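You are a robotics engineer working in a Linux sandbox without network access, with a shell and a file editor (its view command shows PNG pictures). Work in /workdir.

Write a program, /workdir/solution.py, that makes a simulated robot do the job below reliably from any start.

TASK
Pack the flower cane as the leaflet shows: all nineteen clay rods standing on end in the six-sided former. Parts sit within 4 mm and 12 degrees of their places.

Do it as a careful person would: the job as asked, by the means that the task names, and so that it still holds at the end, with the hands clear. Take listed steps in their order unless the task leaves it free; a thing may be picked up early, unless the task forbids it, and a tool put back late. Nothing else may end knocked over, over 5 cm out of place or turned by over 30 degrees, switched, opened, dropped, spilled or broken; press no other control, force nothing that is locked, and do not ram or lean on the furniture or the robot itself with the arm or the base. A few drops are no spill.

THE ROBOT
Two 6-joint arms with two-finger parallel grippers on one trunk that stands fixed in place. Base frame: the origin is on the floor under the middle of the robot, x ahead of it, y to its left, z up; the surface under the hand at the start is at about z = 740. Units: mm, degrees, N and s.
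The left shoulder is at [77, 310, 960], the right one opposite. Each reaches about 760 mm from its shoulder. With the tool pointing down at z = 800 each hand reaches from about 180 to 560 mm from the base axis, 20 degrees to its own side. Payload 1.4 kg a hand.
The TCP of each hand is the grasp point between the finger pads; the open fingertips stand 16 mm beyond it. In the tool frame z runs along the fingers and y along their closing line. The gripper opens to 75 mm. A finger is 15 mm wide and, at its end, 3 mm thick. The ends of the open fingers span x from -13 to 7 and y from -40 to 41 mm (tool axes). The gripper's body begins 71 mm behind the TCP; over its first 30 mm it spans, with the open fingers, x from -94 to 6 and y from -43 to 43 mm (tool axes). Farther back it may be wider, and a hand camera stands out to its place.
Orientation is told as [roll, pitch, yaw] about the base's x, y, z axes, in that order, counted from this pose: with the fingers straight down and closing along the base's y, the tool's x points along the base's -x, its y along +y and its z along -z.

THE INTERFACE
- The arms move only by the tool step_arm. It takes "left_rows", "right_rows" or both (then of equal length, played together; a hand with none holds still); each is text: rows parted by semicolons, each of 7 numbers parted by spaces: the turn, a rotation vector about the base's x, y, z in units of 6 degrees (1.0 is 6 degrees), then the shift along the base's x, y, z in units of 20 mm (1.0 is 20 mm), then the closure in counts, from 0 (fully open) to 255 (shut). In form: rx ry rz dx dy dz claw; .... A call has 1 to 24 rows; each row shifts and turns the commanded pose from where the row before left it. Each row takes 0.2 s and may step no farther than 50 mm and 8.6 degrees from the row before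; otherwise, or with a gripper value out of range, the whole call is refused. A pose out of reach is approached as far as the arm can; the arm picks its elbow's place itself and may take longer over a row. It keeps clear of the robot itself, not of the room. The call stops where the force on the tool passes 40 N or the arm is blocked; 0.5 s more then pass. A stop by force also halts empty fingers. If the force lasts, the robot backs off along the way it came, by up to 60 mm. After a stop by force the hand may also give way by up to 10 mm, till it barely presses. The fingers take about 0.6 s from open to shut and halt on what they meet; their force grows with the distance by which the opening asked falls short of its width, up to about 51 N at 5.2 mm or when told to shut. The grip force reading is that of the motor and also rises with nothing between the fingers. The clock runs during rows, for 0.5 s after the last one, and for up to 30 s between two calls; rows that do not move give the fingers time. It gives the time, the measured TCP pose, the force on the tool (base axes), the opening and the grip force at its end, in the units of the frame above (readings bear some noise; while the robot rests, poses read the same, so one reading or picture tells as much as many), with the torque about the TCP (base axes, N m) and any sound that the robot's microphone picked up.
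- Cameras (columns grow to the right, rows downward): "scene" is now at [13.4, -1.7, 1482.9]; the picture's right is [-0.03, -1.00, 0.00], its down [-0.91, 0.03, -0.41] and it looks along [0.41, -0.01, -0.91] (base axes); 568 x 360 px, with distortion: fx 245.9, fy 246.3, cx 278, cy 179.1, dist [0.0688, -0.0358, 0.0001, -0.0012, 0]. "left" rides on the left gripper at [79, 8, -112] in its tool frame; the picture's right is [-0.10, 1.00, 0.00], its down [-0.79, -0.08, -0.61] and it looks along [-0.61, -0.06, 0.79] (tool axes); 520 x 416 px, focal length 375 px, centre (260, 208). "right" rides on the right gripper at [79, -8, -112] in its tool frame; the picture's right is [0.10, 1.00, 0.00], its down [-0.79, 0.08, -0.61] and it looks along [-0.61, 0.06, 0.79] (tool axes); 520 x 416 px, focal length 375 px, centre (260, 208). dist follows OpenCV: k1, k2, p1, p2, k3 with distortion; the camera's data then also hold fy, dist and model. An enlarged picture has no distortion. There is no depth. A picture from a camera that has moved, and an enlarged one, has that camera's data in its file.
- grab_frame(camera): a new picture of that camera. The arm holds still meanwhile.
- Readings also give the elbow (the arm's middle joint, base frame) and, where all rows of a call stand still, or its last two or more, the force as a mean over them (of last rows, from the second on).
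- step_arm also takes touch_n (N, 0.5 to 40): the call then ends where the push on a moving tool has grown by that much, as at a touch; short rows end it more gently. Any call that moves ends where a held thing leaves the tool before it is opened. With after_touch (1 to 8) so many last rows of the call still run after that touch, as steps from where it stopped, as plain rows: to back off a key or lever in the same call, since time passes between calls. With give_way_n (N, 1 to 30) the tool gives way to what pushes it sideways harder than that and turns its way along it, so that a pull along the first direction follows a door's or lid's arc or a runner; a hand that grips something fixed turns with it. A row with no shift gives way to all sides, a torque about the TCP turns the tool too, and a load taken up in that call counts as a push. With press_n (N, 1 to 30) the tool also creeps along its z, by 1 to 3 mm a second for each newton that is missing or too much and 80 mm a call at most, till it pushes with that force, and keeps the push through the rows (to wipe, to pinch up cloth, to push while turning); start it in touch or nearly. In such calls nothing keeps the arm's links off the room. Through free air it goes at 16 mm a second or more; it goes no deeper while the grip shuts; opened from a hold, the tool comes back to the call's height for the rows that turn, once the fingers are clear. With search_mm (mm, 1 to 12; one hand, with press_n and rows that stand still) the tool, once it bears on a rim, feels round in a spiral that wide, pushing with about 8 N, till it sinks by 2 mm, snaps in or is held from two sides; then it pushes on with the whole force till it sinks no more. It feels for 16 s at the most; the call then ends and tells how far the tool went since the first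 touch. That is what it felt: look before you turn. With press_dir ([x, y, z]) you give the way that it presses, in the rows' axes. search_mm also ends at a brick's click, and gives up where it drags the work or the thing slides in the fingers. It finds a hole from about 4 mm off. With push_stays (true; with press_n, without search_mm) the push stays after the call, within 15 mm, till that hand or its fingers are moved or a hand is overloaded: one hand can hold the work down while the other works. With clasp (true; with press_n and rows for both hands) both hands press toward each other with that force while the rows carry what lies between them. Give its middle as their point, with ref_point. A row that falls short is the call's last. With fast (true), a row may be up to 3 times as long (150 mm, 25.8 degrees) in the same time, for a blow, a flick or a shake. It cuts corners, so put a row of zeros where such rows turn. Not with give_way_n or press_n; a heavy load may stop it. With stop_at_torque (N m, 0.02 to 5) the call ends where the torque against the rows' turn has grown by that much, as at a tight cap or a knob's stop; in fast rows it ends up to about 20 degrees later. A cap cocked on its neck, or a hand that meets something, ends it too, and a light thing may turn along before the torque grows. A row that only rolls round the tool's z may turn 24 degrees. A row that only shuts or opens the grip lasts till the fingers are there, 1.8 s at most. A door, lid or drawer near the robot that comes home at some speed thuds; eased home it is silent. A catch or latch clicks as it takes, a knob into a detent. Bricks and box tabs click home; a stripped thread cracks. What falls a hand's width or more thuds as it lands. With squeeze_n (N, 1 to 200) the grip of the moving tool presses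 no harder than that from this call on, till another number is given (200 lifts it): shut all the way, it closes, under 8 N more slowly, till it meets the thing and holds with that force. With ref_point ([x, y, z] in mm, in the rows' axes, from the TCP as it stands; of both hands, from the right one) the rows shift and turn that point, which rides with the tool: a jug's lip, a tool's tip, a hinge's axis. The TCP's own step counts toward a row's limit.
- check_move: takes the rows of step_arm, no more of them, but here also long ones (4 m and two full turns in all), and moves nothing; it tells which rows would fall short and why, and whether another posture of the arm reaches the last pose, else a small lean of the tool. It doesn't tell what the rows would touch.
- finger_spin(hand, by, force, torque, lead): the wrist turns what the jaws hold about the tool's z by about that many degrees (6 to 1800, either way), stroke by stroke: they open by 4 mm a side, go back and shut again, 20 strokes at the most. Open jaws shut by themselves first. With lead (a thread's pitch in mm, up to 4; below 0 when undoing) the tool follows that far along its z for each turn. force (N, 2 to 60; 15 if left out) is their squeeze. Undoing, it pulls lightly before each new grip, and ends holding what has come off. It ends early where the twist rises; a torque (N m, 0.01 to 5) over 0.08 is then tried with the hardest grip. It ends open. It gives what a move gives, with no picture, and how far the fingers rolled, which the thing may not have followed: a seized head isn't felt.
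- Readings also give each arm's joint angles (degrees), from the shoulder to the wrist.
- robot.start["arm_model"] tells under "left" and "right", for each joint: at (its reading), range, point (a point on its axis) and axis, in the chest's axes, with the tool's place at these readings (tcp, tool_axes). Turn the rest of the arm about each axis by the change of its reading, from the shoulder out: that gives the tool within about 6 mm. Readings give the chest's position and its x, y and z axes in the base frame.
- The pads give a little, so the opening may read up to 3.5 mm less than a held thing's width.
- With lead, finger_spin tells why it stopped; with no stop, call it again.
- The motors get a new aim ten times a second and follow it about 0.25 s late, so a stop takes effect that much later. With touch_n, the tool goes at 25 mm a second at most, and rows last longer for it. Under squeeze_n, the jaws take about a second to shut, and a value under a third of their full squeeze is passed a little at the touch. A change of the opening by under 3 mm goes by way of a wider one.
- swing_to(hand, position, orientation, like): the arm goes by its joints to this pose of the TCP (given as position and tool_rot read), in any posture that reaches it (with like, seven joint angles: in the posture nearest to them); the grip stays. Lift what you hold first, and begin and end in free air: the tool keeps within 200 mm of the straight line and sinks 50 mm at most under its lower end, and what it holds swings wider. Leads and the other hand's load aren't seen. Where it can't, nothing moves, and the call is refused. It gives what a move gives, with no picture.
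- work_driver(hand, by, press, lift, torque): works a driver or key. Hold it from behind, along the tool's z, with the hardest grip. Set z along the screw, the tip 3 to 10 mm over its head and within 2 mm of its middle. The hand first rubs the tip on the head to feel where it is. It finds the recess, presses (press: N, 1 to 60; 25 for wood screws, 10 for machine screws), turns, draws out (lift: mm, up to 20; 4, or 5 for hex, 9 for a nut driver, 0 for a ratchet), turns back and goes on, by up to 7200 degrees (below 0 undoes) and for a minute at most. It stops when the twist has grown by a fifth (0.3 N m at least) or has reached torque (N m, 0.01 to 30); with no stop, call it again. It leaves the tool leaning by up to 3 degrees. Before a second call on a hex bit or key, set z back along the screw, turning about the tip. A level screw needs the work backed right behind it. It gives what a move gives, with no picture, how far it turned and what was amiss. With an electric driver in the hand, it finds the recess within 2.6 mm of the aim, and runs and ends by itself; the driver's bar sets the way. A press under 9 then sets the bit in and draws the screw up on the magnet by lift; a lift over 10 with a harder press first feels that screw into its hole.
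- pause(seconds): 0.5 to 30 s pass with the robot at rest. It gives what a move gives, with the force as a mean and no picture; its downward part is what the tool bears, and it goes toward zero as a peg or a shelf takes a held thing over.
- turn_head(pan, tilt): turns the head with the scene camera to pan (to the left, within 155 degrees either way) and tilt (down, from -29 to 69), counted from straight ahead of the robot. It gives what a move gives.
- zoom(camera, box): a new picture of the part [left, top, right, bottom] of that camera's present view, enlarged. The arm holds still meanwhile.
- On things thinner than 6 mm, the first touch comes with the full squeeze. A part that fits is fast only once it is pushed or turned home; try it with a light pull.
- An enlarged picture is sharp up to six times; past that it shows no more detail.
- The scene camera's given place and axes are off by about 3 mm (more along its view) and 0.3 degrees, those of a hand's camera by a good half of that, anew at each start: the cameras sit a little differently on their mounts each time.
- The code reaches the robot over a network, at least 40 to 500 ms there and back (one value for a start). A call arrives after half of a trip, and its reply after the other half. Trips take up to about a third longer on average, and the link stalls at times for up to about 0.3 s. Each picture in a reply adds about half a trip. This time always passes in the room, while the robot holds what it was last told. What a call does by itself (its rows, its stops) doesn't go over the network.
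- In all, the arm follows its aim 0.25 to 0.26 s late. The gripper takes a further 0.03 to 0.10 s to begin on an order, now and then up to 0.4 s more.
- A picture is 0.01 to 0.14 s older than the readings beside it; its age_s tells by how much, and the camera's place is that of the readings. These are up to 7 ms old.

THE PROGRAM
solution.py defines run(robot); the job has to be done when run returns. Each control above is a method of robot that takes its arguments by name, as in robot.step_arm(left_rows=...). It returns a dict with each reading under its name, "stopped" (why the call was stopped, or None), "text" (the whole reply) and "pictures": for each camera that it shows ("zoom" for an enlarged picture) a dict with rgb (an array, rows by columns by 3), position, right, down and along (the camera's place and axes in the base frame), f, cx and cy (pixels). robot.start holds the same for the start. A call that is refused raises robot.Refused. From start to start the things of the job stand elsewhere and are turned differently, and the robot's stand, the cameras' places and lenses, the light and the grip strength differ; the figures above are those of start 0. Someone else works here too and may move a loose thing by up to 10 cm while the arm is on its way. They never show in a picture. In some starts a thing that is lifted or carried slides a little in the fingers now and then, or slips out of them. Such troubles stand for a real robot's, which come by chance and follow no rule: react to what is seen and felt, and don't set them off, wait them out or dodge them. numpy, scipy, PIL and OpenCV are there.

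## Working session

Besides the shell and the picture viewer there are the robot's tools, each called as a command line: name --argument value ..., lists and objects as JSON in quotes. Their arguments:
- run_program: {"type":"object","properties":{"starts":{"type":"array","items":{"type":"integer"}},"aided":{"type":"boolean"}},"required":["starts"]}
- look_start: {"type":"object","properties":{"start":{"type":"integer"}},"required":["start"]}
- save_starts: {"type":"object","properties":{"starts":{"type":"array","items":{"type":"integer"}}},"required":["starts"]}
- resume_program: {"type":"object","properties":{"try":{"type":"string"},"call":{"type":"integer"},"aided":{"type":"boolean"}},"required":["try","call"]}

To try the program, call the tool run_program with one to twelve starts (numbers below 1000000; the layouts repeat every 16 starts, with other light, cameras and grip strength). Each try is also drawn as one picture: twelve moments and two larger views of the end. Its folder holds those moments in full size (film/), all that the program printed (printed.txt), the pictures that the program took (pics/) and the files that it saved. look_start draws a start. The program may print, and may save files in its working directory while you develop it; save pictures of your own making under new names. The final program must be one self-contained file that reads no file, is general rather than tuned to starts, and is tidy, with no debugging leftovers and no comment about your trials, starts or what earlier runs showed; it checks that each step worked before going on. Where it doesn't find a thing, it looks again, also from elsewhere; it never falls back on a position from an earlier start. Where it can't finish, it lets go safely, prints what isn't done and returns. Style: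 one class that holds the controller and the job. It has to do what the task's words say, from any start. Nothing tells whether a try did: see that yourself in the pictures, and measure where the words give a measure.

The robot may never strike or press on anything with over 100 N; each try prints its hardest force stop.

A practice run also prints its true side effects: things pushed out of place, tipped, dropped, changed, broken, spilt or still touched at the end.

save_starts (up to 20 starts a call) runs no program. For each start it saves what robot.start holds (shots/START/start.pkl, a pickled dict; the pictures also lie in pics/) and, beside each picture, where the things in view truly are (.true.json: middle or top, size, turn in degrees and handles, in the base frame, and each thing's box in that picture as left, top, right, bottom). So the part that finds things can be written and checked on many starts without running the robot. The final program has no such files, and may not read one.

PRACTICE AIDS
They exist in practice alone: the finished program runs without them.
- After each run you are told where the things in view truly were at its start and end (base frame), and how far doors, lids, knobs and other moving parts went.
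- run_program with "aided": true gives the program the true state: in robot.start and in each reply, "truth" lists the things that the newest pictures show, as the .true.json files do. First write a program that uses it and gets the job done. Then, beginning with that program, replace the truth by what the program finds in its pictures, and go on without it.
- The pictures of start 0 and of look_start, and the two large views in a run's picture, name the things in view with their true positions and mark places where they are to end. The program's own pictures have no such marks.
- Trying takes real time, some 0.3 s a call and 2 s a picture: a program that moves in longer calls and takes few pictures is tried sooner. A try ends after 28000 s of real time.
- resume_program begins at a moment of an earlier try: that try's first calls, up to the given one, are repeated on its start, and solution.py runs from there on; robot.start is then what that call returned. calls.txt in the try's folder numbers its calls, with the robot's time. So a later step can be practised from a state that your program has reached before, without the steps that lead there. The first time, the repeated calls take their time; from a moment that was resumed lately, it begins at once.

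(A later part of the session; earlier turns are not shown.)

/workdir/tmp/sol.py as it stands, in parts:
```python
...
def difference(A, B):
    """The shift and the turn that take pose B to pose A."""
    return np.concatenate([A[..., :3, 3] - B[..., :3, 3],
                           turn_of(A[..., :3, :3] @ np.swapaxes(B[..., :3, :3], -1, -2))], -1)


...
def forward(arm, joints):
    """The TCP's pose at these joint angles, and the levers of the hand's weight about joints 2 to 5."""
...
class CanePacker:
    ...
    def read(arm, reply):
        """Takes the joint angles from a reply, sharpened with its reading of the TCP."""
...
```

```bash
cd /workdir && python - <<'E'
exec(open('tmp/sol.py').read())
import glob
out,calls=pickle.load(open(glob.glob('runs/019*/hyst.pkl')[0],'rb'))
P=[c[2] for c in calls if c[0]=='pause'];arm=Record(shoulder=np.array([60.,-300,960]))
q0=out[0][2];J=difference(forward(arm,q0+.01*np.eye(6))[0],forward(arm,q0)[0]).T/.01;J[:3]*=57.3/1000
for o,p in list(zip(out,P))[26:]:
    F=np.r_[p['right_mean force'],p['right_ft_torque']]
    print(o[0].ljust(6),'c-q',o[1]-o[2],'q',o[2]-q0,'tau',-(J.T@F)[:4])
k=[i for i,c in enumerate(calls) if c[0]=='step_arm'][-1];print(calls[k][1],calls[k][2]['time']-calls[k-1][2]['time'])
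E
```

```text
zero6  c-q [-0.05 -0.05 -0.06  0.03  0.14 -0.05] q [ 0.09 -0.07 -0.08 -0.02 -0.06 -0.01] tau [0.07 0.05 0.04 0.04]
zero6  c-q [-0.05 -0.05 -0.06  0.03  0.14 -0.05] q [ 0.09 -0.07 -0.08 -0.02 -0.06 -0.01] tau [0.05 0.1  0.12 0.07]
wiggle c-q [ 0.02 -0.06 -0.06  0.03  0.12 -0.09] q [ 0.02 -0.06 -0.08 -0.03 -0.05  0.02] tau [ 0.04 -0.17 -0.36 -0.26]
wiggle c-q [-0.01 -0.09  0.01  0.01  0.14 -0.07] q [ 0.05 -0.03 -0.15 -0.01 -0.07  0.01] tau [-0.14 -0.37 -0.58 -0.33]
wiggle c-q [-0.01 -0.08  0.01  0.01  0.14 -0.07] q [ 0.05 -0.04 -0.16  0.   -0.07  0.01] tau [ 0.05 -0.11 -0.12 -0.05]
wiggle c-q [-0.01 -0.08  0.02  0.01  0.14 -0.07] q [ 0.05 -0.04 -0.17 -0.   -0.07  0.01] tau [-0.02 -0.04 -0.13 -0.09]
wiggle c-q [-0.   -0.09  0.03  0.01  0.14 -0.07] q [ 0.04 -0.04 -0.18 -0.01 -0.07  0.01] tau [ 0.06 -0.08 -0.11 -0.07]
wiggle c-q [-0.   -0.09  0.03  0.01  0.14 -0.07] q [ 0.04 -0.04 -0.18 -0.01 -0.07  0.01] tau [-0.09 -0.06 -0.17 -0.13]
wiggle c-q [-0.01 -0.08  0.04  0.01  0.14 -0.07] q [ 0.05 -0.04 -0.19 -0.   -0.07  0.01] tau [-0.1  -0.16 -0.25 -0.17]
wiggle c-q [-0.02 -0.08  0.05  0.01  0.14 -0.06] q [ 0.06 -0.04 -0.19 -0.01 -0.07  0.  ] tau [-0.07 -0.11 -0.2  -0.14]
wiggle c-q [-0.02 -0.07  0.05  0.01  0.14 -0.06] q [ 0.06 -0.05 -0.19 -0.   -0.07  0.  ] tau [-0.07 -0.15 -0.23 -0.16]
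wiggle c-q [ 0.04 -0.11  0.14 -0.    0.11 -0.08] q [ 0.   -0.01 -0.29  0.01 -0.04  0.02] tau [-0.08 -0.18 -0.39 -0.26]
swing  c-q [-0.02 -0.08  0.11  0.01  0.17 -0.06] q [ 0.06 -0.05 -0.26 -0.01 -0.09 -0.01] tau [ 0.01 -0.06  0.03  0.06]
swing  c-q [-0.03 -0.07  0.1   0.01  0.17 -0.05] q [ 0.07 -0.06 -0.25  0.   -0.09 -0.01] tau [-0.   -0.06  0.03  0.03]
swing  c-q [-0.02 -0.07  0.11 -0.    0.12 -0.06] q [ 0.05 -0.05 -0.26  0.01 -0.05  0.  ] tau [ 0.03 -0.04  0.03  0.05]
swing  c-q [-0.01 -0.06  0.06  0.03  0.12 -0.07] q [ 0.04 -0.07 -0.21 -0.03 -0.05  0.01] tau [0.02 0.09 0.15 0.1 ]
swing  c-q [-0.02 -0.06  0.06  0.    0.14 -0.07] q [ 0.06 -0.07 -0.21  0.   -0.07  0.  ] tau [-0.04  0.06  0.11  0.09]
swing  c-q [-0.02 -0.06  0.06  0.    0.14 -0.07] q [ 0.06 -0.07 -0.21  0.   -0.07  0.  ] tau [-0.08  0.06  0.08  0.05]
swing  c-q [-0.02 -0.06  0.06  0.    0.14 -0.07] q [ 0.06 -0.07 -0.21  0.   -0.07  0.  ] tau [0.02 0.05 0.03 0.01]
swing  c-q [-0.02 -0.06  0.06  0.    0.14 -0.07] q [ 0.06 -0.07 -0.21  0.   -0.07  0.  ] tau [0.03 0.09 0.1  0.05]
swing  c-q [-0.02 -0.06  0.06  0.    0.14 -0.07] q [ 0.06 -0.07 -0.21  0.   -0.07  0.  ] tau [ 0.02 -0.04  0.03  0.04]
swing  c-q [-0.02 -0.06  0.05  0.    0.14 -0.06] q [ 0.06 -0.06 -0.2   0.   -0.07  0.  ] tau [-0.01 -0.01  0.01  0.01]
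j0     c-q [ 0.05 -0.06  0.05  0.    0.14 -0.07] q [ 0.14 -0.06 -0.2   0.   -0.07  0.01] tau [ 0.04 -0.08 -0.06 -0.04]
j0     c-q [-0.05 -0.07  0.04  0.    0.09 -0.08] q [-0.06 -0.05 -0.19  0.   -0.01  0.01] tau [-0.1  -0.02 -0.05 -0.04]
j0     c-q [ 0.02 -0.05  0.03 -0.01  0.14 -0.06] q [ 0.17 -0.08 -0.18  0.02 -0.07 -0.  ] tau [0.08 0.03 0.07 0.05]
j0     c-q [-0.08 -0.04  0.02 -0.03  0.13 -0.11] q [-0.03 -0.09 -0.16  0.03 -0.05  0.04] tau [0.03 0.17 0.31 0.2 ]
j1     c-q [ 0.07  0.5   0.01 -0.02  0.07 -0.11] q [-0.03 -0.02 -0.16  0.02 -0.    0.05] tau [-0.06  0.15  0.07 -0.02]
j1     c-q [ 0.04 -0.61 -0.05  0.    0.07 -0.09] q [ 0.   -0.11 -0.09  0.    0.    0.03] tau [0.06 0.22 0.62 0.46]
j1     c-q [ 0.1   0.53 -0.08 -0.01  0.06 -0.09] q [-0.06 -0.05 -0.06  0.01  0.01  0.02] tau [-0.13  0.23  0.24  0.12]
j1     c-q [ 0.07 -0.62 -0.06  0.    0.08 -0.06] q [-0.03 -0.11 -0.09  0.   -0.01  0.  ] tau [-0.02 -0.09  0.07  0.12]
j2     c-q [-0.06 -0.07  0.25  0.01  0.1  -0.05] q [ 0.1  -0.05 -0.1  -0.01 -0.03 -0.01] tau [-0.04  0.11  0.2   0.14]
j2     c-q [ 0.06 -0.07 -0.29 -0.    0.07 -0.1 ] q [-0.02 -0.05 -0.16  0.01 -0.    0.04] tau [ 0.01 -0.54 -0.97 -0.64]
j2     c-q [ 0.08 -0.04  0.24  0.02  0.07 -0.12] q [-0.04 -0.08 -0.09 -0.01 -0.    0.06] tau [0.02 0.29 0.51 0.33]
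j2     c-q [ 0.1  -0.07 -0.27  0.    0.09 -0.07] q [-0.06 -0.05 -0.18  0.   -0.01  0.01] tau [-0.12 -0.51 -0.93 -0.62]
j3     c-q [ 0.02 -0.07  0.02  0.3   0.09 -0.08] q [ 0.02 -0.06 -0.17  0.01 -0.02  0.02] tau [0.05 0.1  0.26 0.19]
j3     c-q [ 0.02 -0.09  0.09 -0.33  0.09 -0.08] q [ 0.02 -0.03 -0.24  0.03 -0.02  0.02] tau [-0.04 -0.37 -0.66 -0.42]
j3     c-q [ 0.   -0.05  0.03  0.29  0.09 -0.07] q [ 0.04 -0.07 -0.18  0.02 -0.01  0.01] tau [0.05 0.13 0.21 0.13]
j3     c-q [ 0.06 -0.11  0.12 -0.31  0.06 -0.1 ] q [-0.02 -0.01 -0.27  0.01  0.02  0.03] tau [ 0.05 -0.39 -0.79 -0.52]
j4     c-q [ 0.05 -0.05  0.05  0.03  0.36 -0.09] q [-0.02 -0.07 -0.2  -0.02  0.02  0.03] tau [0.09 0.25 0.49 0.3 ]
j4     c-q [ 0.06 -0.08  0.04  0.01 -0.22 -0.06] q [-0.03 -0.05 -0.18 -0.   -0.01 -0.  ] tau [-0.04  0.12  0.14  0.07]
j4     c-q [ 0.03 -0.06  0.03 -0.    0.37 -0.09] q [ 0.01 -0.06 -0.18  0.01  0.    0.03] tau [-0.    0.16  0.31  0.22]
j4     c-q [ 0.13 -0.07  0.03  0.   -0.23 -0.09] q [-0.09 -0.05 -0.18  0.    0.    0.03] tau [ 0.09 -0.04 -0.11 -0.08]
j5     c-q [ 0.05 -0.04  0.04 -0.01  0.07  0.21] q [-0.01 -0.08 -0.19  0.02  0.    0.03] tau [ 0.02 -0.09 -0.14 -0.09]
j5     c-q [-0.01 -0.06  0.09 -0.05  0.07 -0.36] q [ 0.05 -0.06 -0.24  0.05  0.    0.  ] tau [-0.01 -0.15 -0.27 -0.18]
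j5     c-q [ 0.01 -0.03  0.04  0.01  0.05  0.23] q [ 0.03 -0.09 -0.19 -0.01  0.02  0.01] tau [-0.01 -0.13 -0.14 -0.07]
j5     c-q [-0.02 -0.07  0.09 -0.01  0.06 -0.41] q [ 0.06 -0.05 -0.24  0.01  0.01  0.05] tau [ 0.11 -0.    0.01  0.  ]
ramp   c-q [ 0.02 -0.09  0.09  0.    0.07 -0.08] q [ 0.02 -0.04 -0.24  0.    0.    0.02] tau [-0.01 -0.05 -0.1  -0.08]
ramp   c-q [ 0.05 -0.06  0.09 -0.    0.06 -0.09] q [-0.02 -0.04 -0.24  0.01  0.02  0.03] tau [ 0.08 -0.1  -0.11 -0.06]
ramp   c-q [ 0.06 -0.04  0.1   0.01  0.06 -0.1 ] q [-0.02 -0.03 -0.25 -0.    0.02  0.03] tau [-0.05 -0.04 -0.08 -0.06]
ramp   c-q [ 0.08  0.02  0.11 -0.01  0.06 -0.11] q [-0.04 -0.06 -0.25  0.02  0.01  0.05] tau [-0.2  -0.12 -0.33 -0.24]
ramp   c-q [ 0.08  0.03  0.1  -0.01  0.06 -0.11] q [-0.04 -0.05 -0.25  0.01  0.01  0.05] tau [ 0.02  0.05 -0.   -0.02]
ramp   c-q [ 0.08  0.06  0.09 -0.02  0.06 -0.1 ] q [-0.04 -0.06 -0.24  0.02  0.02  0.04] tau [-0.06  0.08  0.02 -0.02]
ramp   c-q [ 0.08  0.07  0.12 -0.03  0.06 -0.1 ] q [-0.04 -0.04 -0.26  0.03  0.02  0.04] tau [-0.11  0.14  0.11  0.03]
ramp   c-q [ 0.01  0.08  0.12 -0.01  0.07 -0.07] q [ 0.03 -0.03 -0.27  0.02  0.    0.01] tau [ 0.12 -0.   -0.1  -0.09]
ramp   c-q [ 0.05  0.1   0.12 -0.02  0.05 -0.09] q [-0.01 -0.03 -0.27  0.02  0.02  0.03] tau [-0.03  0.15  0.1   0.03]
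ramp   c-q [ 0.05  0.11  0.13 -0.04  0.07 -0.09] q [-0.01 -0.01 -0.27  0.04  0.    0.03] tau [0.02 0.14 0.14 0.03]
ramp   c-q [ 0.05  0.16  0.07 -0.01  0.07 -0.1 ] q [-0.01 -0.03 -0.21  0.01  0.    0.04] tau [0.03 0.17 0.17 0.07]
ramp   c-q [ 0.05  0.18  0.05 -0.01  0.07 -0.1 ] q [-0.01 -0.03 -0.2   0.01  0.    0.03] tau [-0.06  0.16  0.13  0.01]
ramp   c-q [ 0.05  0.16  0.06  0.02  0.07 -0.1 ] q [-0.01  0.02 -0.2  -0.02 -0.    0.04] tau [-0.07  0.19  0.23  0.13]
ramp   c-q [ 0.05  0.18  0.04  0.02  0.07 -0.1 ] q [-0.01  0.02 -0.19 -0.02  0.    0.04] tau [0.09 0.19 0.19 0.07]
ramp   c-q [ 0.06  0.2   0.04  0.03  0.07 -0.1 ] q [-0.02  0.03 -0.18 -0.02 -0.    0.04] tau [0.04 0.16 0.21 0.12]
ramp   c-q [ 0.08  0.21  0.03  0.02  0.04 -0.07] q [-0.04  0.04 -0.18 -0.02  0.03  0.01] tau [ 0.07 -0.08 -0.23 -0.18]
ramp   c-q [ 0.07  0.22  0.05  0.04  0.04 -0.06] q [-0.03  0.06 -0.2  -0.03  0.03  0.  ] tau [ 0.05 -0.34 -0.71 -0.49]
{'right_rows': '-0.00197 0.00367 0.00000 -0.00189 -0.00102 -0.00998 187'} 0.8000000000000114
```

```bash
cd /workdir && wc -l src/*.py && cat src/a_geo.py
```

```text
  301 src/a_geo.py
  374 src/b_vis.py
  174 src/c_kin.py
  735 src/d_job.py
   47 src/z_dev.py
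 1631 total
"""Packs the flower cane: six fillers, six leaves, six petals and the centre, on end in the former.

Units are mm and degrees. A pose is a 4 x 4 matrix. The hand frame has the tool's axes and its
origin midway between the fingertips.
"""
import itertools
import math
from types import SimpleNamespace as Record

import cv2
import numpy as np
from scipy.spatial import ConvexHull
from scipy.spatial.transform import Rotation

# ---------------------------------------------------------------- poses

UP = np.array([0., 0., 1.])


def pose(rotation=None, position=(0., 0., 0.)):
    rotation = np.eye(3) if rotation is None else np.asarray(rotation)
    T = np.zeros(np.broadcast_shapes(rotation.shape[:-2], np.shape(position)[:-1]) + (4, 4))
    T[..., :3, :3], T[..., :3, 3], T[..., 3, 3] = rotation, position, 1
    return T


def shift(x=0., y=0., z=0.):
    return pose(None, (x, y, z))


def spin(axis, degrees):
    """Rotation matrices about the x (0), y (1) or z (2) axis."""
    a = np.radians(degrees)
    i, j = (axis + 1) % 3, (axis + 2) % 3
    R = np.zeros(np.shape(a) + (3, 3))
    R[..., axis, axis] = 1
    R[..., i, i] = R[..., j, j] = np.cos(a)
    R[..., j, i], R[..., i, j] = np.sin(a), -np.sin(a)
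    return R


def turned(vector):
    return Rotation.from_rotvec(vector, degrees=True).as_matrix()


def turn_of(R):
    return Rotation.from_matrix(R).as_rotvec(degrees=True)


def invert(T):
    Rt = np.swapaxes(T[..., :3, :3], -1, -2)
    return pose(Rt, -(Rt @ T[..., :3, 3:])[..., 0])


def carry(T, points):
    return points @ np.swapaxes(T[..., :3, :3], -1, -2) + (T[..., None, :3, 3] if T.ndim > 2 else T[:3, 3])


def difference(A, B):
    """The shift and the turn that take pose B to pose A."""
    return np.concatenate([A[..., :3, 3] - B[..., :3, 3],
                           turn_of(A[..., :3, :3] @ np.swapaxes(B[..., :3, :3], -1, -2))], -1)


def nudged(T, step):
    return pose(turned(step[..., 3:]) @ T[..., :3, :3], T[..., :3, 3] + step[..., :3])


def heading(T):
    return math.degrees(math.atan2(T[1, 0] - T[0, 1], T[0, 0] + T[1, 1]))


def unit(v):
    return v / np.maximum(np.linalg.norm(v, axis=-1, keepdims=True), 1e-9)


def apart(A, B):
    """Level distance between two poses."""
    return np.linalg.norm(A[..., :2, 3] - B[..., :2, 3], axis=-1)


# ---------------------------------------------------------------- shapes

OUTLINE, CREASE, PRINT = range(3)
KINDS = ("filler", "leaf", "petal", "centre")
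NO_CLAY = len(KINDS)
TABLE_Z, TILE_Z, FLOOR_Z = 740., 746., 748.
HALF, CHAMFER = 17., 1.2
WALL_INNER, WALL_OUTER, WALL_HEIGHT, PLATE = 45.2, 53.1, 15.85, 74.6


def normals(polygon):
    sides = np.roll(polygon, -1, 0) - polygon
    return unit(np.c_[sides[:, 1], -sides[:, 0]])


def inset(polygon, by):
    n = normals(polygon)
    m = np.roll(n, 1, 0)
    return polygon - by * (n + m) / (1 + (n * m).sum(1))[:, None]


def bevelled(polygon, by=.53):
    along = unit(np.roll(polygon, -1, 0) - polygon)
    return np.stack([polygon - by * np.roll(along, 1, 0), polygon + by * along], 1).reshape(-1, 2)


def mirrored(half):
    half = np.array(half, float)
    other = half[::-1] * [1, -1]
    return np.vstack([half, other[other[:, 1] != 0]])


def regular(radius, count):
    return radius * spin(2, np.arange(count) * 360 / count)[:, :2, 0]


def dotted(polygon, step):
    """Points all round a polygon."""
    return np.vstack([np.linspace(a, b, math.ceil(np.linalg.norm(b - a) / step), endpoint=False)
                      for a, b in zip(polygon, np.roll(polygon, -1, 0))])


def at_height(polygon, z):
    return np.c_[polygon, np.full(len(polygon), z)]


def prism(polygon, low, high):
    return np.vstack([at_height(polygon, low), at_height(polygon, high)])


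def box(low, high):
    return np.array(list(itertools.product(*zip(low, high))), float)


def faces(corners):
    planes = ConvexHull(corners).equations
    return planes[np.unique(planes.round(3), axis=0, return_index=True)[1]]


def edge_marks(a, b, face1, face2, side, sort, step, trim=0.):
    """Points on an edge. A row holds the point, the edge's direction, the normals of its two faces,
    the direction to its outer (or brighter) side, and its sort."""
    length = np.linalg.norm(b - a)
    count = max(1, round((length - 2 * trim) / step))
    spots = length / 2 + (np.arange(count) - (count - 1) / 2) * (length - 2 * trim) / count
    return [np.r_[a + unit(b - a) * s, unit(b - a), face1, face2, side, sort] for s in spots]


def shape(marks, solids, clay=NO_CLAY, **more):
    """A thing that can be tracked. Its marks also name their clay and the solid that they lie on."""
    tags = np.tile([clay, -1 if clay == NO_CLAY else 0], (len(marks), 1))
    return Record(marks=np.c_[np.array(marks), tags], solids=solids, **more)


def former_shape():
    inner, outer = (regular(a / math.cos(math.pi / 6), 6) for a in (WALL_INNER, WALL_OUTER))
    h, c = WALL_HEIGHT, 1.5
    marks, solids = [], []
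    for i in range(6):
        ends = [i, (i + 1) % 6]
        wall = np.vstack([outer[ends], inner[ends[::-1]]])
        solids.append(faces(np.vstack([prism(wall, 0, h - c), at_height(inset(wall, c), h)])))
        for ring, sign in ((outer, 1), (inner, -1)):
            n = sign * spin(2, 60 * i + 30)[:, 0]
            a, b = at_height(ring[ends], 0)
            slope, low, top = unit(n + UP), UP * (h - c), UP * h - n * c
            marks += edge_marks(a, b, n, -UP, n, OUTLINE, 2.5, 2)
            marks += edge_marks(a + low, b + low, n, slope, n, CREASE, 2.5, 2)
            marks += edge_marks(a + top, b + top, slope, UP, n, OUTLINE, 2.5, 3)
    w = PLATE - .3
    for R in spin(2, np.arange(4) * 90):
        marks += edge_marks(R @ [w, -w, -.3], R @ [w, w, -.3], R[:, 0], UP, R[:, 0], OUTLINE, 3, 4)
    return shape(marks, solids, skin=at_height(np.vstack([dotted(inner, 5), dotted(outer, 5)]), h))


def rod_shape(kind, section, grips, rests, lines=(), rings=()):
    """A rod about its middle, with +x outward in the cane. Lines (ends, half width) are dark, and rings
    (middle, radius, +1 if bright inside) are printed on both ends. A grip is (closing direction, x, y,
    cost); a rest is the direction of a side that the rod can lie on."""
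    waist, cap = section, inset(section, CHAMFER)
    if len(section) < 12:
        waist, cap = bevelled(waist), bevelled(cap)
    n = at_height(normals(waist), 0)
    marks = []
    for i, corner in enumerate(at_height(waist, 0)):
        reach = UP * (HALF - CHAMFER)
        marks += edge_marks(corner - reach, corner + reach, n[i - 1], n[i], n[i - 1] + n[i], OUTLINE, 1.8, .5)
    for end in (UP, -UP):
        low, top = at_height(waist, end[2] * (HALF - CHAMFER)), at_height(cap, end[2] * HALF)
        for i in range(len(waist)):
            j, slope = (i + 1) % len(waist), unit(n[i] + end)
            if np.linalg.norm(low[j] - low[i]) > 1.5:
                marks += edge_marks(low[i], low[j], n[i], slope, n[i] + slope, OUTLINE, 1.8, .3)
                marks += edge_marks(top[i], top[j], slope, end, slope + end, OUTLINE, 1.8, .3)
        for x0, y0, x1, y1, width in lines:
            for flip in (1, -1) if y1 else (1,):
                a, b = at_height([(x0, flip * y0), (x1, flip * y1)], end[2] * HALF)
                for side in np.outer((1, -1), np.cross(UP, unit(b - a))):
                    marks += edge_marks(a + side * width, b + side * width, end, end, side, PRINT, 1.8)
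        for x, y, radius, bright in rings:
            for R in spin(2, np.arange(12) * 30):
                point = [x, y, 0] + end * HALF + radius * R[:, 0]
                marks.append(np.r_[point, R[:, 1], end, end, -bright * R[:, 0], PRINT])
    corners = np.vstack([prism(waist, CHAMFER - HALF, HALF - CHAMFER), prism(cap, -HALF, HALF)])
    skin = np.vstack([at_height(dotted(waist, 4), z) for z in (-HALF, -6, 6, HALF)] + [prism(.4 * section, -HALF, HALF)])
    return shape(marks, [faces(prism(section, -HALF, HALF))], KINDS.index(kind),
                 section=waist, corners=corners, skin=skin, grips=grips, rests=rests)


FORMER = former_shape()
RODS = {
    "filler": rod_shape(
        "filler", mirrored([(7.21, 22.72), (-7.21, 6.39)]),
        grips=[(0, 0, 0, 0), (90, 6.8, 0, 3)], rests=[0, 180, 138.6, -138.6],
        rings=[(3.14, 9.05, 2.04, 1), (3.14, -9.05, 2.04, 1), (-2.01, 0, 2.04, 1)]),
    "leaf": rod_shape(
        "leaf", mirrored([(13.47, 1.954), (-7.56, 9.02), (-13.47, 0)]),
        grips=[(71.4, -4, -.8, 0), (-71.4, -4, .8, 0), (0, 0, 0, 3)], rests=[71.4, -71.4, 146.8, -146.8],
        lines=[(-9, 0, 10.5, 0, .42)] + [(5.389 * k - 9.97, 1.2, 5.389 * k - 10.755 + .655 * y, y, .337)
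                                         for k, y in enumerate((6, 4.8, 3.4, 2.1))]),
    "petal": rod_shape(
        "petal", mirrored([(9.63, 6.31), (0.01, 11.15), (-9.63, 5.59)]),
        grips=[(0, 0, 0, 0), (61.6, 0, .2, .3), (-61.6, 0, -.2, .3)], rests=[0, 180, 63.3, -63.3, 120, -120],
        lines=[(-6.87, 0, 3.6, 0, .28), (-6.87, 1.7, 2.13, 3.05, .28), (-6.87, 3.5, .43, 6.08, .28)]),
    "centre": rod_shape(
        "centre", regular(9.66, 24),
        grips=[(a, 0, 0, 0) for a in range(0, 180, 15)], rests=[0],
        rings=[(0, 0, 2.65, -1), (0, 0, 5.37, 1), (0, 0, 7.27, -1)]),
}
END_OVER_END = pose(spin(0, 180))


def joined(parts):
    """One rigid shape from (shape, pose) pairs."""
    marks, solids = [], []
    for part, T in parts:
        m = part.marks.copy()
        m[:, :15] = (m[:, :15].reshape(-1, 3) @ T[:3, :3].T).reshape(-1, 15)
        m[:, :3] += T[:3, 3]
        m[m[:, 17] >= 0, 17] += len(solids)
        marks.append(m)
        solids += [planes @ invert(T) for planes in part.solids]
    return Record(marks=np.vstack(marks), solids=solids)


def resting(kind, side, yaw, x, y, ground):
    """The pose of a rod that stands on end (side is None) or lies on the side in that direction."""
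    R = spin(2, yaw) if side is None else spin(2, yaw) @ spin(1, 90) @ spin(2, -side)
    return pose(R, (x, y, ground - (RODS[kind].corners @ R[2]).min()))


def stands(T):
    return abs(T[2, 2]) > .9


# The hand: the pad's outline (x, z), and the convex pieces of a finger, the body and the camera.
PAD = np.array([(5.5, 0), (-5.5, 0), (-16.7, -13.4), (-23.3, -26), (7.4, -26)])
FINGER = [np.array([(x, y, z) for x, z in PAD for y in (0, 3.2 - .18 * z)]),
          np.vstack([box((-23.3, 0, -26), (7.4, 7.9, -26)), box((-41, 0, -58), (10, 28, -58))]),
          np.vstack([box((-41, 0, -58), (10, 28, -58)), box((-56, 0, -86), (10, 30, -86))])]
BODY = [box((-95, -45, -116), (8, 45, -84)), box((-95, -52, -220), (25, 52, -116))]
CAMERA = box((-24, -24, -30), (24, 24, 2))


def finger_corners(gap):
    return [(piece + [0, gap / 2, 0]) * [1, sign, 1] for piece in FINGER for sign in (1, -1)]


def fingers_shape(gap):
    """The edges that the dark fingertips show to the hand's camera."""
    edges = [((5.5, 0, 0), (-5.5, 0, 0), (0, -1, 0)), ((-5.5, 0, 0), (-16.7, 0, -13.4), (0, -1, 0)),
             ((5.5, 3.1, -1), (5, 7.6, -24), (0, 1, 0)), ((5.5, 0, 0), (5.5, 1, 0), (1, 0, 1))]
    marks, facing = [], unit(np.array([1., 0, -1]))
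    for sign, (a, b, side) in itertools.product((1, -1), np.array(edges, float)):
        flip, out = np.array([1, sign, 1]), np.array([0, gap / 2, 0])
        marks += edge_marks((a + out) * flip, (b + out) * flip, facing, facing, side * flip, PRINT, 1.5)
    return shape(marks, [])


def slot_poses():
    """Where each rod belongs in the former's frame, in the leaflet's order."""
    rings = (("filler", 37.5, 30, 6), ("leaf", 37.4, 0, 6), ("petal", 20.2, 30, 6), ("centre", 0, 0, 1))
    return [(kind, pose(spin(2, first + 60 * k)) @ shift(radius, 0, HALF))
            for kind, radius, first, count in rings for k in range(count)]


def room_around(kind, T, others, offsets):
    """The free play of an upright rod at T, shifted by each offset along its own x and y, among the
    other (kind, pose) rods and the walls. All poses are in the former's frame."""
    def outline(k, P):
        return carry(P, at_height(RODS[k].section, 0))[:, :2]

    own, moves = outline(kind, T), offsets @ T[:2, :2].T
    walls = normals(regular(1, 6))
    room = (WALL_INNER - (own @ walls.T).max(0) - moves @ walls.T).min(1)
    for other in itertools.starmap(outline, others):
        sense = [np.sign(np.linalg.det([p[1] - p[0], p[2] - p[1]])) for p in (own, other)]
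        axes = np.vstack([sense[0] * normals(own), -sense[1] * normals(other)])
        room = np.minimum(room, ((other @ axes.T).min(0) - (own @ axes.T).max(0) - moves @ axes.T).max(1))
    return room
```

```bash
cd /workdir && cat src/b_vis.py
```

```text
# ---------------------------------------------------------------- pictures

def tints(colours):
    """Red over green and blue over green, in logarithms."""
    level = np.log(colours + 12.)
    return level[..., 0] - level[..., 1], level[..., 2] - level[..., 1]


def is_white(colours):
    red, blue = tints(colours)
    return (blue - red > -.27) & (colours[..., 1] > 85)


def is_wood(colours):
    red, blue = tints(colours)
    return (red > .07) & (red < .5) & (blue < -.17) & (blue > -.8) & (colours[..., 1] > 60)


def colour_gains(picture):
    """Channel gains that give the table's wood its usual tint."""
    colours = cv2.blur(picture["rgb"], (3, 3)).astype(float)
    wood = colours[is_wood(colours) & (colours[..., 1] > 100)]
    if len(wood) < 3000:
        return np.ones(3)
    red, blue = np.median(tints(wood), 1)
    return np.exp(np.clip([.16 - red, 0, -.33 - blue], -.07, .07) * [1, 1, .6])


def clay_maps(image):
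    """How surely each pixel shows each kind of clay, from 0 to 1."""
    red, blue = tints(image)
    margins = [np.minimum(np.minimum(-red - .05, blue + .1), blue - red - .1) / .07,
               np.minimum(np.minimum(-red - .12, -blue - .3), .65 * red - blue + .05) / .1,
               np.minimum(red - .05, blue + .3 * red - .1) / .09,
               np.minimum(red - .05, -.8 * red - blue - .5) / .15]
    return np.clip(.5 + np.stack(margins, -1) / 2, 0, 1).astype(np.float32)


def make_view(picture, gains):
    """A picture with its lens, its camera's pose, and the solids (camera frame) that block its sight."""
    u, _, vt = np.linalg.svd(np.array([picture["right"], picture["down"], picture["along"]]).T)
    image = cv2.GaussianBlur(np.float32(np.minimum(picture["rgb"] * gains, 255 * gains.min())), (0, 0), .6)
    return Record(pose=pose(u @ vt, picture["position"]), image=image, clay=clay_maps(image),
                  focal=np.array([picture["f"], picture.get("fy", picture["f"])]),
                  centre=np.array([picture["cx"], picture["cy"]]) - .5,
                  dist=np.array(picture.get("dist", np.zeros(5)), float),
                  size=np.array(image.shape[1::-1]), blockers=[], covered=np.zeros(image.shape[:2], np.uint8))


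def pixels(view, points):
    """Where points of the camera's frame show."""
    p = points[..., :2] / np.maximum(points[..., 2:], 1e-3)
    if view.dist.any():
        k1, k2, p1, p2, k3 = view.dist
        r, x, y = np.minimum((p * p).sum(-1, keepdims=True), 2.2), p[..., :1], p[..., 1:]
        p = p * (1 + r * (k1 + r * (k2 + r * k3))) + np.concatenate(
            [2 * p1 * x * y + p2 * (r + 2 * x * x), p1 * (r + 2 * y * y) + 2 * p2 * x * y], -1)
    return p * view.focal + view.centre


def shows(view, points):
    """Where points of the base frame show."""
    return pixels(view, carry(invert(view.pose), np.asarray(points, float)))


def ray(view, pixel):
    """The direction (camera frame) in which a pixel looks."""
    direction = np.r_[(pixel - view.centre) / view.focal, 1]
    for _ in range(6):
        direction[:2] += (pixel - pixels(view, direction)) / view.focal
    return unit(direction)


def on_level(view, pixel, z):
    direction = view.pose[:3, :3] @ ray(view, pixel)
    return view.pose[:3, 3] + direction * (z - view.pose[2, 3]) / min(direction[2], -.05)


def within(view, spots, margin=0):
    return ((spots >= margin) & (spots <= view.size - 1 - margin)).all(-1)


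def sample(image, spots, border=cv2.BORDER_REPLICATE):
    spots = spots.astype(np.float32)
    return cv2.remap(image, spots[..., 0], spots[..., 1], cv2.INTER_LINEAR, borderMode=border)


def paint(canvas, spots, value=1):
    hull = cv2.convexHull(np.int32(np.clip(spots, -2000, 2000) * 16))
    return cv2.fillConvexPoly(canvas, hull, value, shift=4)


def block(view, corners):
    """Notes a convex solid (camera frame) that hides what lies behind it."""
    view.blockers.append(faces(corners))
    paint(view.covered, pixels(view, corners))


def hidden(planes, eye, points, margin):
    a = planes[:, :3] @ eye + planes[:, 3] - margin
    b = points @ planes[:, :3].T + planes[:, 3] - margin
    t = a / np.where(a == b, 1e-9, a - b)
    enters = np.where((a > 0) & (b <= 0), t, 0).max(1)
    leaves = np.where((a <= 0) & (b > 0), t, 1).min(1)
    return ~((a > 0) & (b > 0)).any(1) & (enters < leaves)


def visible_marks(view, thing, T, others=()):
    """The marks of a thing at T (camera frame) that can be seen past the other solids (same frame)."""
    m, eye = thing.marks, invert(T)[:3, 3]
    sight = unit(eye - m[:, :3])
    a, b = (sight * m[:, 6:9]).sum(1), (sight * m[:, 9:12]).sum(1)
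    sharp = a * view.focal[0] / T[2, 3] > .9
    facing = np.select([m[:, 15] == OUTLINE, m[:, 15] == CREASE], [a * b < 0, np.maximum(a, b) > 0], (a > .25) & sharp)
    points = carry(T, m[:, :3])
    m = m[facing & (points[:, 2] > 20) & within(view, pixels(view, points), 4)]
    for k, planes in enumerate(thing.solids):
        m = m[(m[:, 17] == k) | ~hidden(planes, eye, m[:, :3], -.05)]
    for planes, margin in [(p, .8) for p in view.blockers] + [(p, -.2) for p in others]:
        m = m[~hidden(planes, np.zeros(3), carry(T, m[:, :3]), margin)]
    return m


def projected(view, marks, T):
    """The marks' pixels, and the directions across them toward their outer side."""
    points = carry(T, marks[:, :3])
    spots = pixels(view, points)
    along, side = (pixels(view, points + .1 * marks[:, k:k + 3] @ T[:3, :3].T) - spots for k in (3, 12))
    across = unit(np.c_[along[:, 1], -along[:, 0]])
    return spots, across * np.where((across * side).sum(1) < 0, -1, 1)[:, None]


def profiles(image, spots, across, radius):
    line = spots[:, None] + np.arange(-radius, radius + 1)[:, None] * across[:, None]
    along = np.c_[-across[:, 1], across[:, 0]][:, None]
    return sum(sample(image, line + k * along) for k in (-1.2, 0, 1.2)) / 3


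def find_edges(view, marks, spots, across, radius):
    """How far across each mark the nearest fitting edge lies, and how much it can be trusted."""
    colour = profiles(view.image, spots, across, radius + 2)
    slope = (colour[:, 2:] - colour[:, :-2]) / 2
    is_print = marks[:, 15] == PRINT
    strength = np.where(is_print[:, None], slope.sum(2) / math.sqrt(3), np.linalg.norm(slope, axis=2))
    middle = strength[:, 1:-1]
    score = middle * ((middle >= strength[:, 2:]) & (middle > strength[:, :-2]))
    rows = np.flatnonzero((marks[:, 16] != NO_CLAY) & ~is_print)
    if len(rows):
        clay = profiles(view.clay, spots[rows], across[rows], radius + 3)[np.arange(len(rows)), :, np.int_(marks[rows, 16])]
        score[rows] *= clay[:, :-6] * (1 - clay[:, 6:])
    steps = np.arange(-radius, radius + 1)
    k = np.argmax(np.minimum(score, 25 + .3 * score) * np.exp(-.6 * (steps / radius) ** 2), 1)
    i = np.arange(len(k))
    a, b, c = strength[i, k], strength[i, k + 1], strength[i, k + 2]
    offset = steps[k] + np.clip(.5 * (a - c) / np.minimum(a - 2 * b + c, -1e-6), -1, 1)
    return offset, np.clip((score[i, k] - 2) / 10, 0, 1)


def firmness(mm, degrees):
    """The information matrix of a pose that is known to within these bounds."""
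    return np.diag(1 / np.r_[np.ones(3) * mm, np.ones(3) * degrees] ** 2)


def both(R):
    return np.kron(np.eye(2), R)


def track(view, thing, T, prior, radii, others=(), anchor=None):
    """Fits a thing's pose to the picture's edges. The pose, and the prior information that ties it to the
    anchor, are in the base frame. Gives the pose, the picture's information on it, and the share of
    the marks that were met."""
    back, axes = invert(view.pose), both(view.pose[:3, :3])
    T, anchor = back @ T, back @ (T if anchor is None else anchor)
    prior, others = axes.T @ prior @ axes, [planes @ view.pose for planes in others]
    for stage, radius in enumerate(radii):
        if stage in (0, len(radii) - 2):
            marks = visible_marks(view, thing, T, others)
        if len(marks) < 12:
            return Record(pose=view.pose @ T, information=np.zeros((6, 6)), support=0., count=0)
        spots, across = projected(view, marks, T)
        offset, trust = find_edges(view, marks, spots, across, radius)
        if radius > 1.2 * view.focal[0] / T[2, 3]:
            trust = trust * np.where((marks[:, 15] == PRINT) & (marks[:, 16] != NO_CLAY), .2, 1)
        found, lens = spots + offset[:, None] * across, across * view.focal
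        for step in range(5):
            points = carry(T, marks[:, :3])
            gradient = np.c_[lens, -(lens * points[:, :2]).sum(1) / points[:, 2]] / points[:, 2:]
            J = np.c_[gradient, np.radians(np.cross(points - T[:3, 3], gradient))]
            miss = ((found - pixels(view, points)) * across).sum(1)
            scale = max(.45 * radius * .72 ** step, .4)
            weight = trust / (1 + (miss / scale) ** 2) ** 2 / (3 * scale ** 2)
            information = J.T @ (J * weight[:, None])
            T = nudged(T, np.linalg.solve(information + prior, J.T @ (weight * miss) + prior @ difference(anchor, T)))
    met = (np.abs(miss) < max(.8, .2 * view.focal[0] / T[2, 3])) & (trust > 0)
    return Record(pose=view.pose @ T, information=axes @ information @ axes.T, support=met.mean(), count=met.sum())


def slid_to(view, T, pixel):
    """A pose (camera frame) swung about the camera so that its origin shows at the pixel."""
    axis = np.cross(unit(T[:3, 3]), ray(view, pixel))
    return pose(turned(np.degrees(axis))) @ T


def spot_former(view):
    """Finds the bright hexagon on its dark plate in a view of the whole table."""
    xs, ys = np.arange(200, 760, 2.), np.arange(-450, 450, 2.)
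    grid = np.stack(np.meshgrid(xs, ys, [FLOOR_Z + 12], indexing="ij"), -1)[:, :, 0]
    level = np.log(sample(view.image, shows(view, grid)).mean(2) + 10)
    patch = np.stack(np.meshgrid(*[np.arange(-88, 89, 2.)] * 2, indexing="ij"), -1)
    found = []
    for yaw in range(-45, 45, 5):
        local = patch @ spin(2, yaw)[:2, :2]
        radius = (local @ normals(regular(1, 6)).T).max(2)
        wall, plate = (radius > 46) & (radius < 52), (radius > 58) & (np.abs(local).max(2) < 66)
        score = cv2.filter2D(level, -1, np.float32(wall / wall.sum() - plate / plate.sum()))
        i, j = np.unravel_index(score.argmax(), score.shape)
        found.append((score[i, j], pose(spin(2, yaw), (xs[i], ys[j], FLOOR_Z))))
    return max(found, key=lambda f: f[0])


def lock_on(view, thing, T, reach):
    """A first pose for tracking a thing that may show up to so many pixels from where it is expected."""
    level = np.log(view.image.mean(2) + 15)
    gx, gy = (cv2.GaussianBlur(cv2.Sobel(level, cv2.CV_32F, *d), (0, 0), 1.5) for d in ((1, 0), (0, 1)))
    T = invert(view.pose) @ T
    marks = visible_marks(view, thing, T)[::2]
    if len(marks) < 6:
        return view.pose @ T
    moves = np.stack(np.meshgrid(*[np.arange(-reach, reach + 1, 2.)] * 2), -1).reshape(-1, 1, 2)
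    found = []
    for angle, scale in itertools.product(np.linspace(-1, 1, 7) * reach / 8, 1 + np.linspace(-1, 1, 3) * reach / 1000):
        guess = pose(turned(angle * T[:3, 2]) @ T[:3, :3], T[:3, 3] * scale)
        spots, across = projected(view, marks, guess)
        slope = sum(sample(g, spots + moves, cv2.BORDER_CONSTANT) * n for g, n in zip((gx, gy), across.T))
        score = np.minimum(np.abs(slope), 1.2).mean(1)
        found.append((score.max(), slid_to(view, guess, pixels(view, guess[:3, 3]) + moves[score.argmax(), 0])))
    return view.pose @ max(found, key=lambda f: f[0])[1]


def clay_patch(view, kind):
    """+1 where the kind's clay shows, -1 where something else does, and 0 where the hand is in the way."""
    return (2 * view.clay[..., KINDS.index(kind)] - 1) * (1 - view.covered)


def match_outlines(view, evidence, kind, guesses, reach):
    """Slides each guess (base frame) by up to reach mm to where its silhouette takes in the most clay.
    Gives (area in mm2, share of the silhouette, pose), best first."""
    back = invert(view.pose)
    middle = (back @ guesses[0])[:3, 3]
    grain = .7 * view.focal[0] / middle[2]
    half, slack = 52, math.ceil(reach / .7)
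    origin = pixels(view, middle)
    steps = np.arange(-half - slack, half + slack + 1) * grain
    patch = sample(cv2.blur(evidence, (math.ceil(grain) | 1,) * 2), origin + np.stack(np.meshgrid(steps, steps), -1),
                   cv2.BORDER_CONSTANT)
    patch = cv2.morphologyEx(patch, cv2.MORPH_CLOSE, np.ones((3, 3)))
    moves = np.stack(np.meshgrid(*[np.arange(-slack, slack + 1)] * 2), -1)
    toll = np.where(np.linalg.norm(moves, axis=2) > slack, 1e4, 0)
    found = []
    for guess in guesses:
        T = back @ guess
        spots = (pixels(view, carry(T, RODS[kind].corners)) - origin) / grain + half
        inside = cv2.resize(paint(np.zeros((6 * half + 3,) * 2, np.float32), 3 * spots + 1), (2 * half + 1,) * 2,
                            interpolation=cv2.INTER_AREA)
        rim = cv2.dilate(inside, np.ones((5, 5))) - inside
        score = cv2.matchTemplate(patch, inside - .5 * rim, cv2.TM_CCORR) - .5 * rim.sum() - toll
        k = np.unravel_index(score.argmax(), score.shape)
        direction = ray(view, pixels(view, T[:3, 3]) + moves[k] * grain)
        T = pose(T[:3, :3], direction * T[2, 3] / direction[2])
        found.append((.49 * score[k], score[k] / inside.sum(), view.pose @ T))
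    return sorted(found, key=lambda f: -f[0])


def pale_end(view, T):
    """How much paler a petal's end face is on its inner half than on its outer half."""
    z = HALF * np.sign((view.pose[:3, 3] - T[:3, 3]) @ T[:3, 2])
    half = np.stack(np.meshgrid(np.linspace(3, 7.5, 6), np.linspace(-4.5, 4.5, 9), [z]), -1)[:, :, 0]
    spots = [shows(view, carry(T, half * [sign, 1, 1])) for sign in (-1, 1)]
    inner, outer = (np.log(sample(view.image, s)[..., 1].mean() + 12) for s in spots)
    return inner - outer


def rest_poses(kind, x, y, ground, lying=True):
    yaws = [0] if kind == "centre" else range(0, 360, 10)
    poses = [resting(kind, None, yaw, x, y, ground) for yaw in yaws]
    if lying:
        sides = [side for side in RODS[kind].rests if side >= 0]
        poses += [resting(kind, side, yaw, x, y, ground) for side in sides
                  for yaw in range(0, 180 if side in (0, 180) else 360, 12)]
    return poses


def ground_under(view, x, y):
    ring = at_height(regular(20, 24) + [x, y], TILE_Z)
    colours = sample(view.image, shows(view, ring)[None])
    return TILE_Z if is_white(colours).sum() > is_wood(colours).sum() else TABLE_Z


def spot_rods(view, kind, ignore):
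    """The rods of one kind in an enlarged view of the table, as (fit, pose)."""
    evidence = np.where(ignore, -1, clay_patch(view, kind)).astype(np.float32)
    found = []
    for _ in range(14):
        blobs = cv2.morphologyEx(np.uint8(evidence > 0), cv2.MORPH_CLOSE, np.ones((3, 3)))
        count, labels, stats, middles = cv2.connectedComponentsWithStats(blobs)
        if count < 2 or stats[1:, 4].max() < 60:
            break
        k = 1 + stats[1:, 4].argmax()
        x, y, _ = on_level(view, middles[k], TILE_Z + HALF)
        scale = view.focal[0] / carry(invert(view.pose), np.array([x, y, TILE_Z]))[2]
        corners = np.array([stats[k, :2], stats[k, :2] + stats[k, 2:4]])
        if not (150 < x < 800 and abs(y) < 750 and 200 < stats[k, 4] / scale ** 2 < 4500 and within(view, corners, 2).all()):
            evidence[labels == k] = -1
            continue
        ground = ground_under(view, x, y)
        x, y, _ = on_level(view, middles[k], ground + HALF - 3)
        guesses = rest_poses(kind, x, y, ground)
        ranked = match_outlines(view, evidence, kind, guesses, 6 + max(0, stats[k, 2:4].max() / scale - 45) / 2)
        bonus = [(.04 * stands(T) + (.25 * pale_end(view, T) if kind == "petal" and stands(T) else 0)) for _, _, T in ranked]
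        best = int(np.argmax([area / ranked[0][0] + extra for (area, _, _), extra in zip(ranked, bonus)]))
        _, fit, T = ranked[best]
        height = ground - (RODS[kind].corners @ T[2, :3]).min()
        T[:3, 3] = on_level(view, shows(view, T[:3, 3]), height)
        found.append((fit, T))
        taken = paint(np.zeros_like(blobs), shows(view, carry(T, RODS[kind].corners)))
        evidence[cv2.dilate(taken, np.ones((3, 3))) > 0] = -1
        if fit < .3:
            evidence[labels == k] = -1
    return found


def spot_leaflets(view):
    """The corners (base frame) of the white cards that lean back at the table's far side."""
    white = cv2.morphologyEx(np.uint8(is_white(view.image)), cv2.MORPH_OPEN, np.ones((2, 2)))
    cards = []
    for contour in cv2.findContours(white, cv2.RETR_EXTERNAL, cv2.CHAIN_APPROX_NONE)[0]:
        if cv2.contourArea(contour) < 2000:
            continue
        quad = cv2.approxPolyN(contour, 4)[0].astype(float)
        quad = quad[np.argsort(quad[:, 1])]
        feet = np.array([on_level(view, p, TABLE_Z + 1) for p in sorted(quad[2:], key=lambda p: p[0])])
        if not 480 < feet[:, 0].min() < 1000 or on_level(view, quad[:2].mean(0), TABLE_Z)[0] < feet[:, 0].mean() + 300:
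            continue
        rise = 304 * (UP * math.cos(math.radians(26)) + np.cross(UP, unit(feet[1] - feet[0])) * math.sin(math.radians(26)))
        cards.append(np.vstack([feet, feet + rise]))
    return cards


def clutter_points(view, cards):
    """Points on the leaflets and on the extruder's green barrel."""
    u, v = (a.reshape(-1, 1) for a in np.meshgrid(np.linspace(-.02, 1.02, 24), np.linspace(0, 1, 20)))
    points = [card[0] + u * (card[1] - card[0]) + v * (card[2] - card[0]) for card in cards]
    red, blue = tints(view.image)
    count, labels, stats, _ = cv2.connectedComponentsWithStats(np.uint8((red < -.3) & (blue < 0) & (blue > .75 * red)))
    for k in 1 + np.flatnonzero(stats[1:, 4] > 60):
        spots = np.argwhere(labels == k)[:, ::-1]
        feet = np.array([on_level(view, spot, TABLE_Z + 12) for spot in spots[::3]])
        foot = feet[np.linalg.norm(feet - view.pose[:3, 3], axis=1).argmin()]
        middle = foot[:2] + 12 * unit(foot[:2] - view.pose[:2, 3])
        points += [at_height(regular(20, 10) + middle, foot[2] + z) for z in range(10, 141, 13)]
    return np.vstack(points + [np.zeros((0, 3))])


def level_spots(view, former):
    """Places on the bare table between the arms where a rod can be stood."""
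    spots = []
    for x, y in itertools.product(range(210, 480, 40), range(-280, 281, 40)):
        disc = np.vstack([at_height(regular(r, 16) + [x, y], TABLE_Z) for r in (6, 18, 30, 40)])
        clear = np.abs(carry(invert(former), np.array([x, y, FLOOR_Z]))).max() > PLATE + 45
        if clear and is_wood(sample(view.image, shows(view, disc)[None])).all():
            spots.append(np.array([x, y, TABLE_Z]))
    return spots
```

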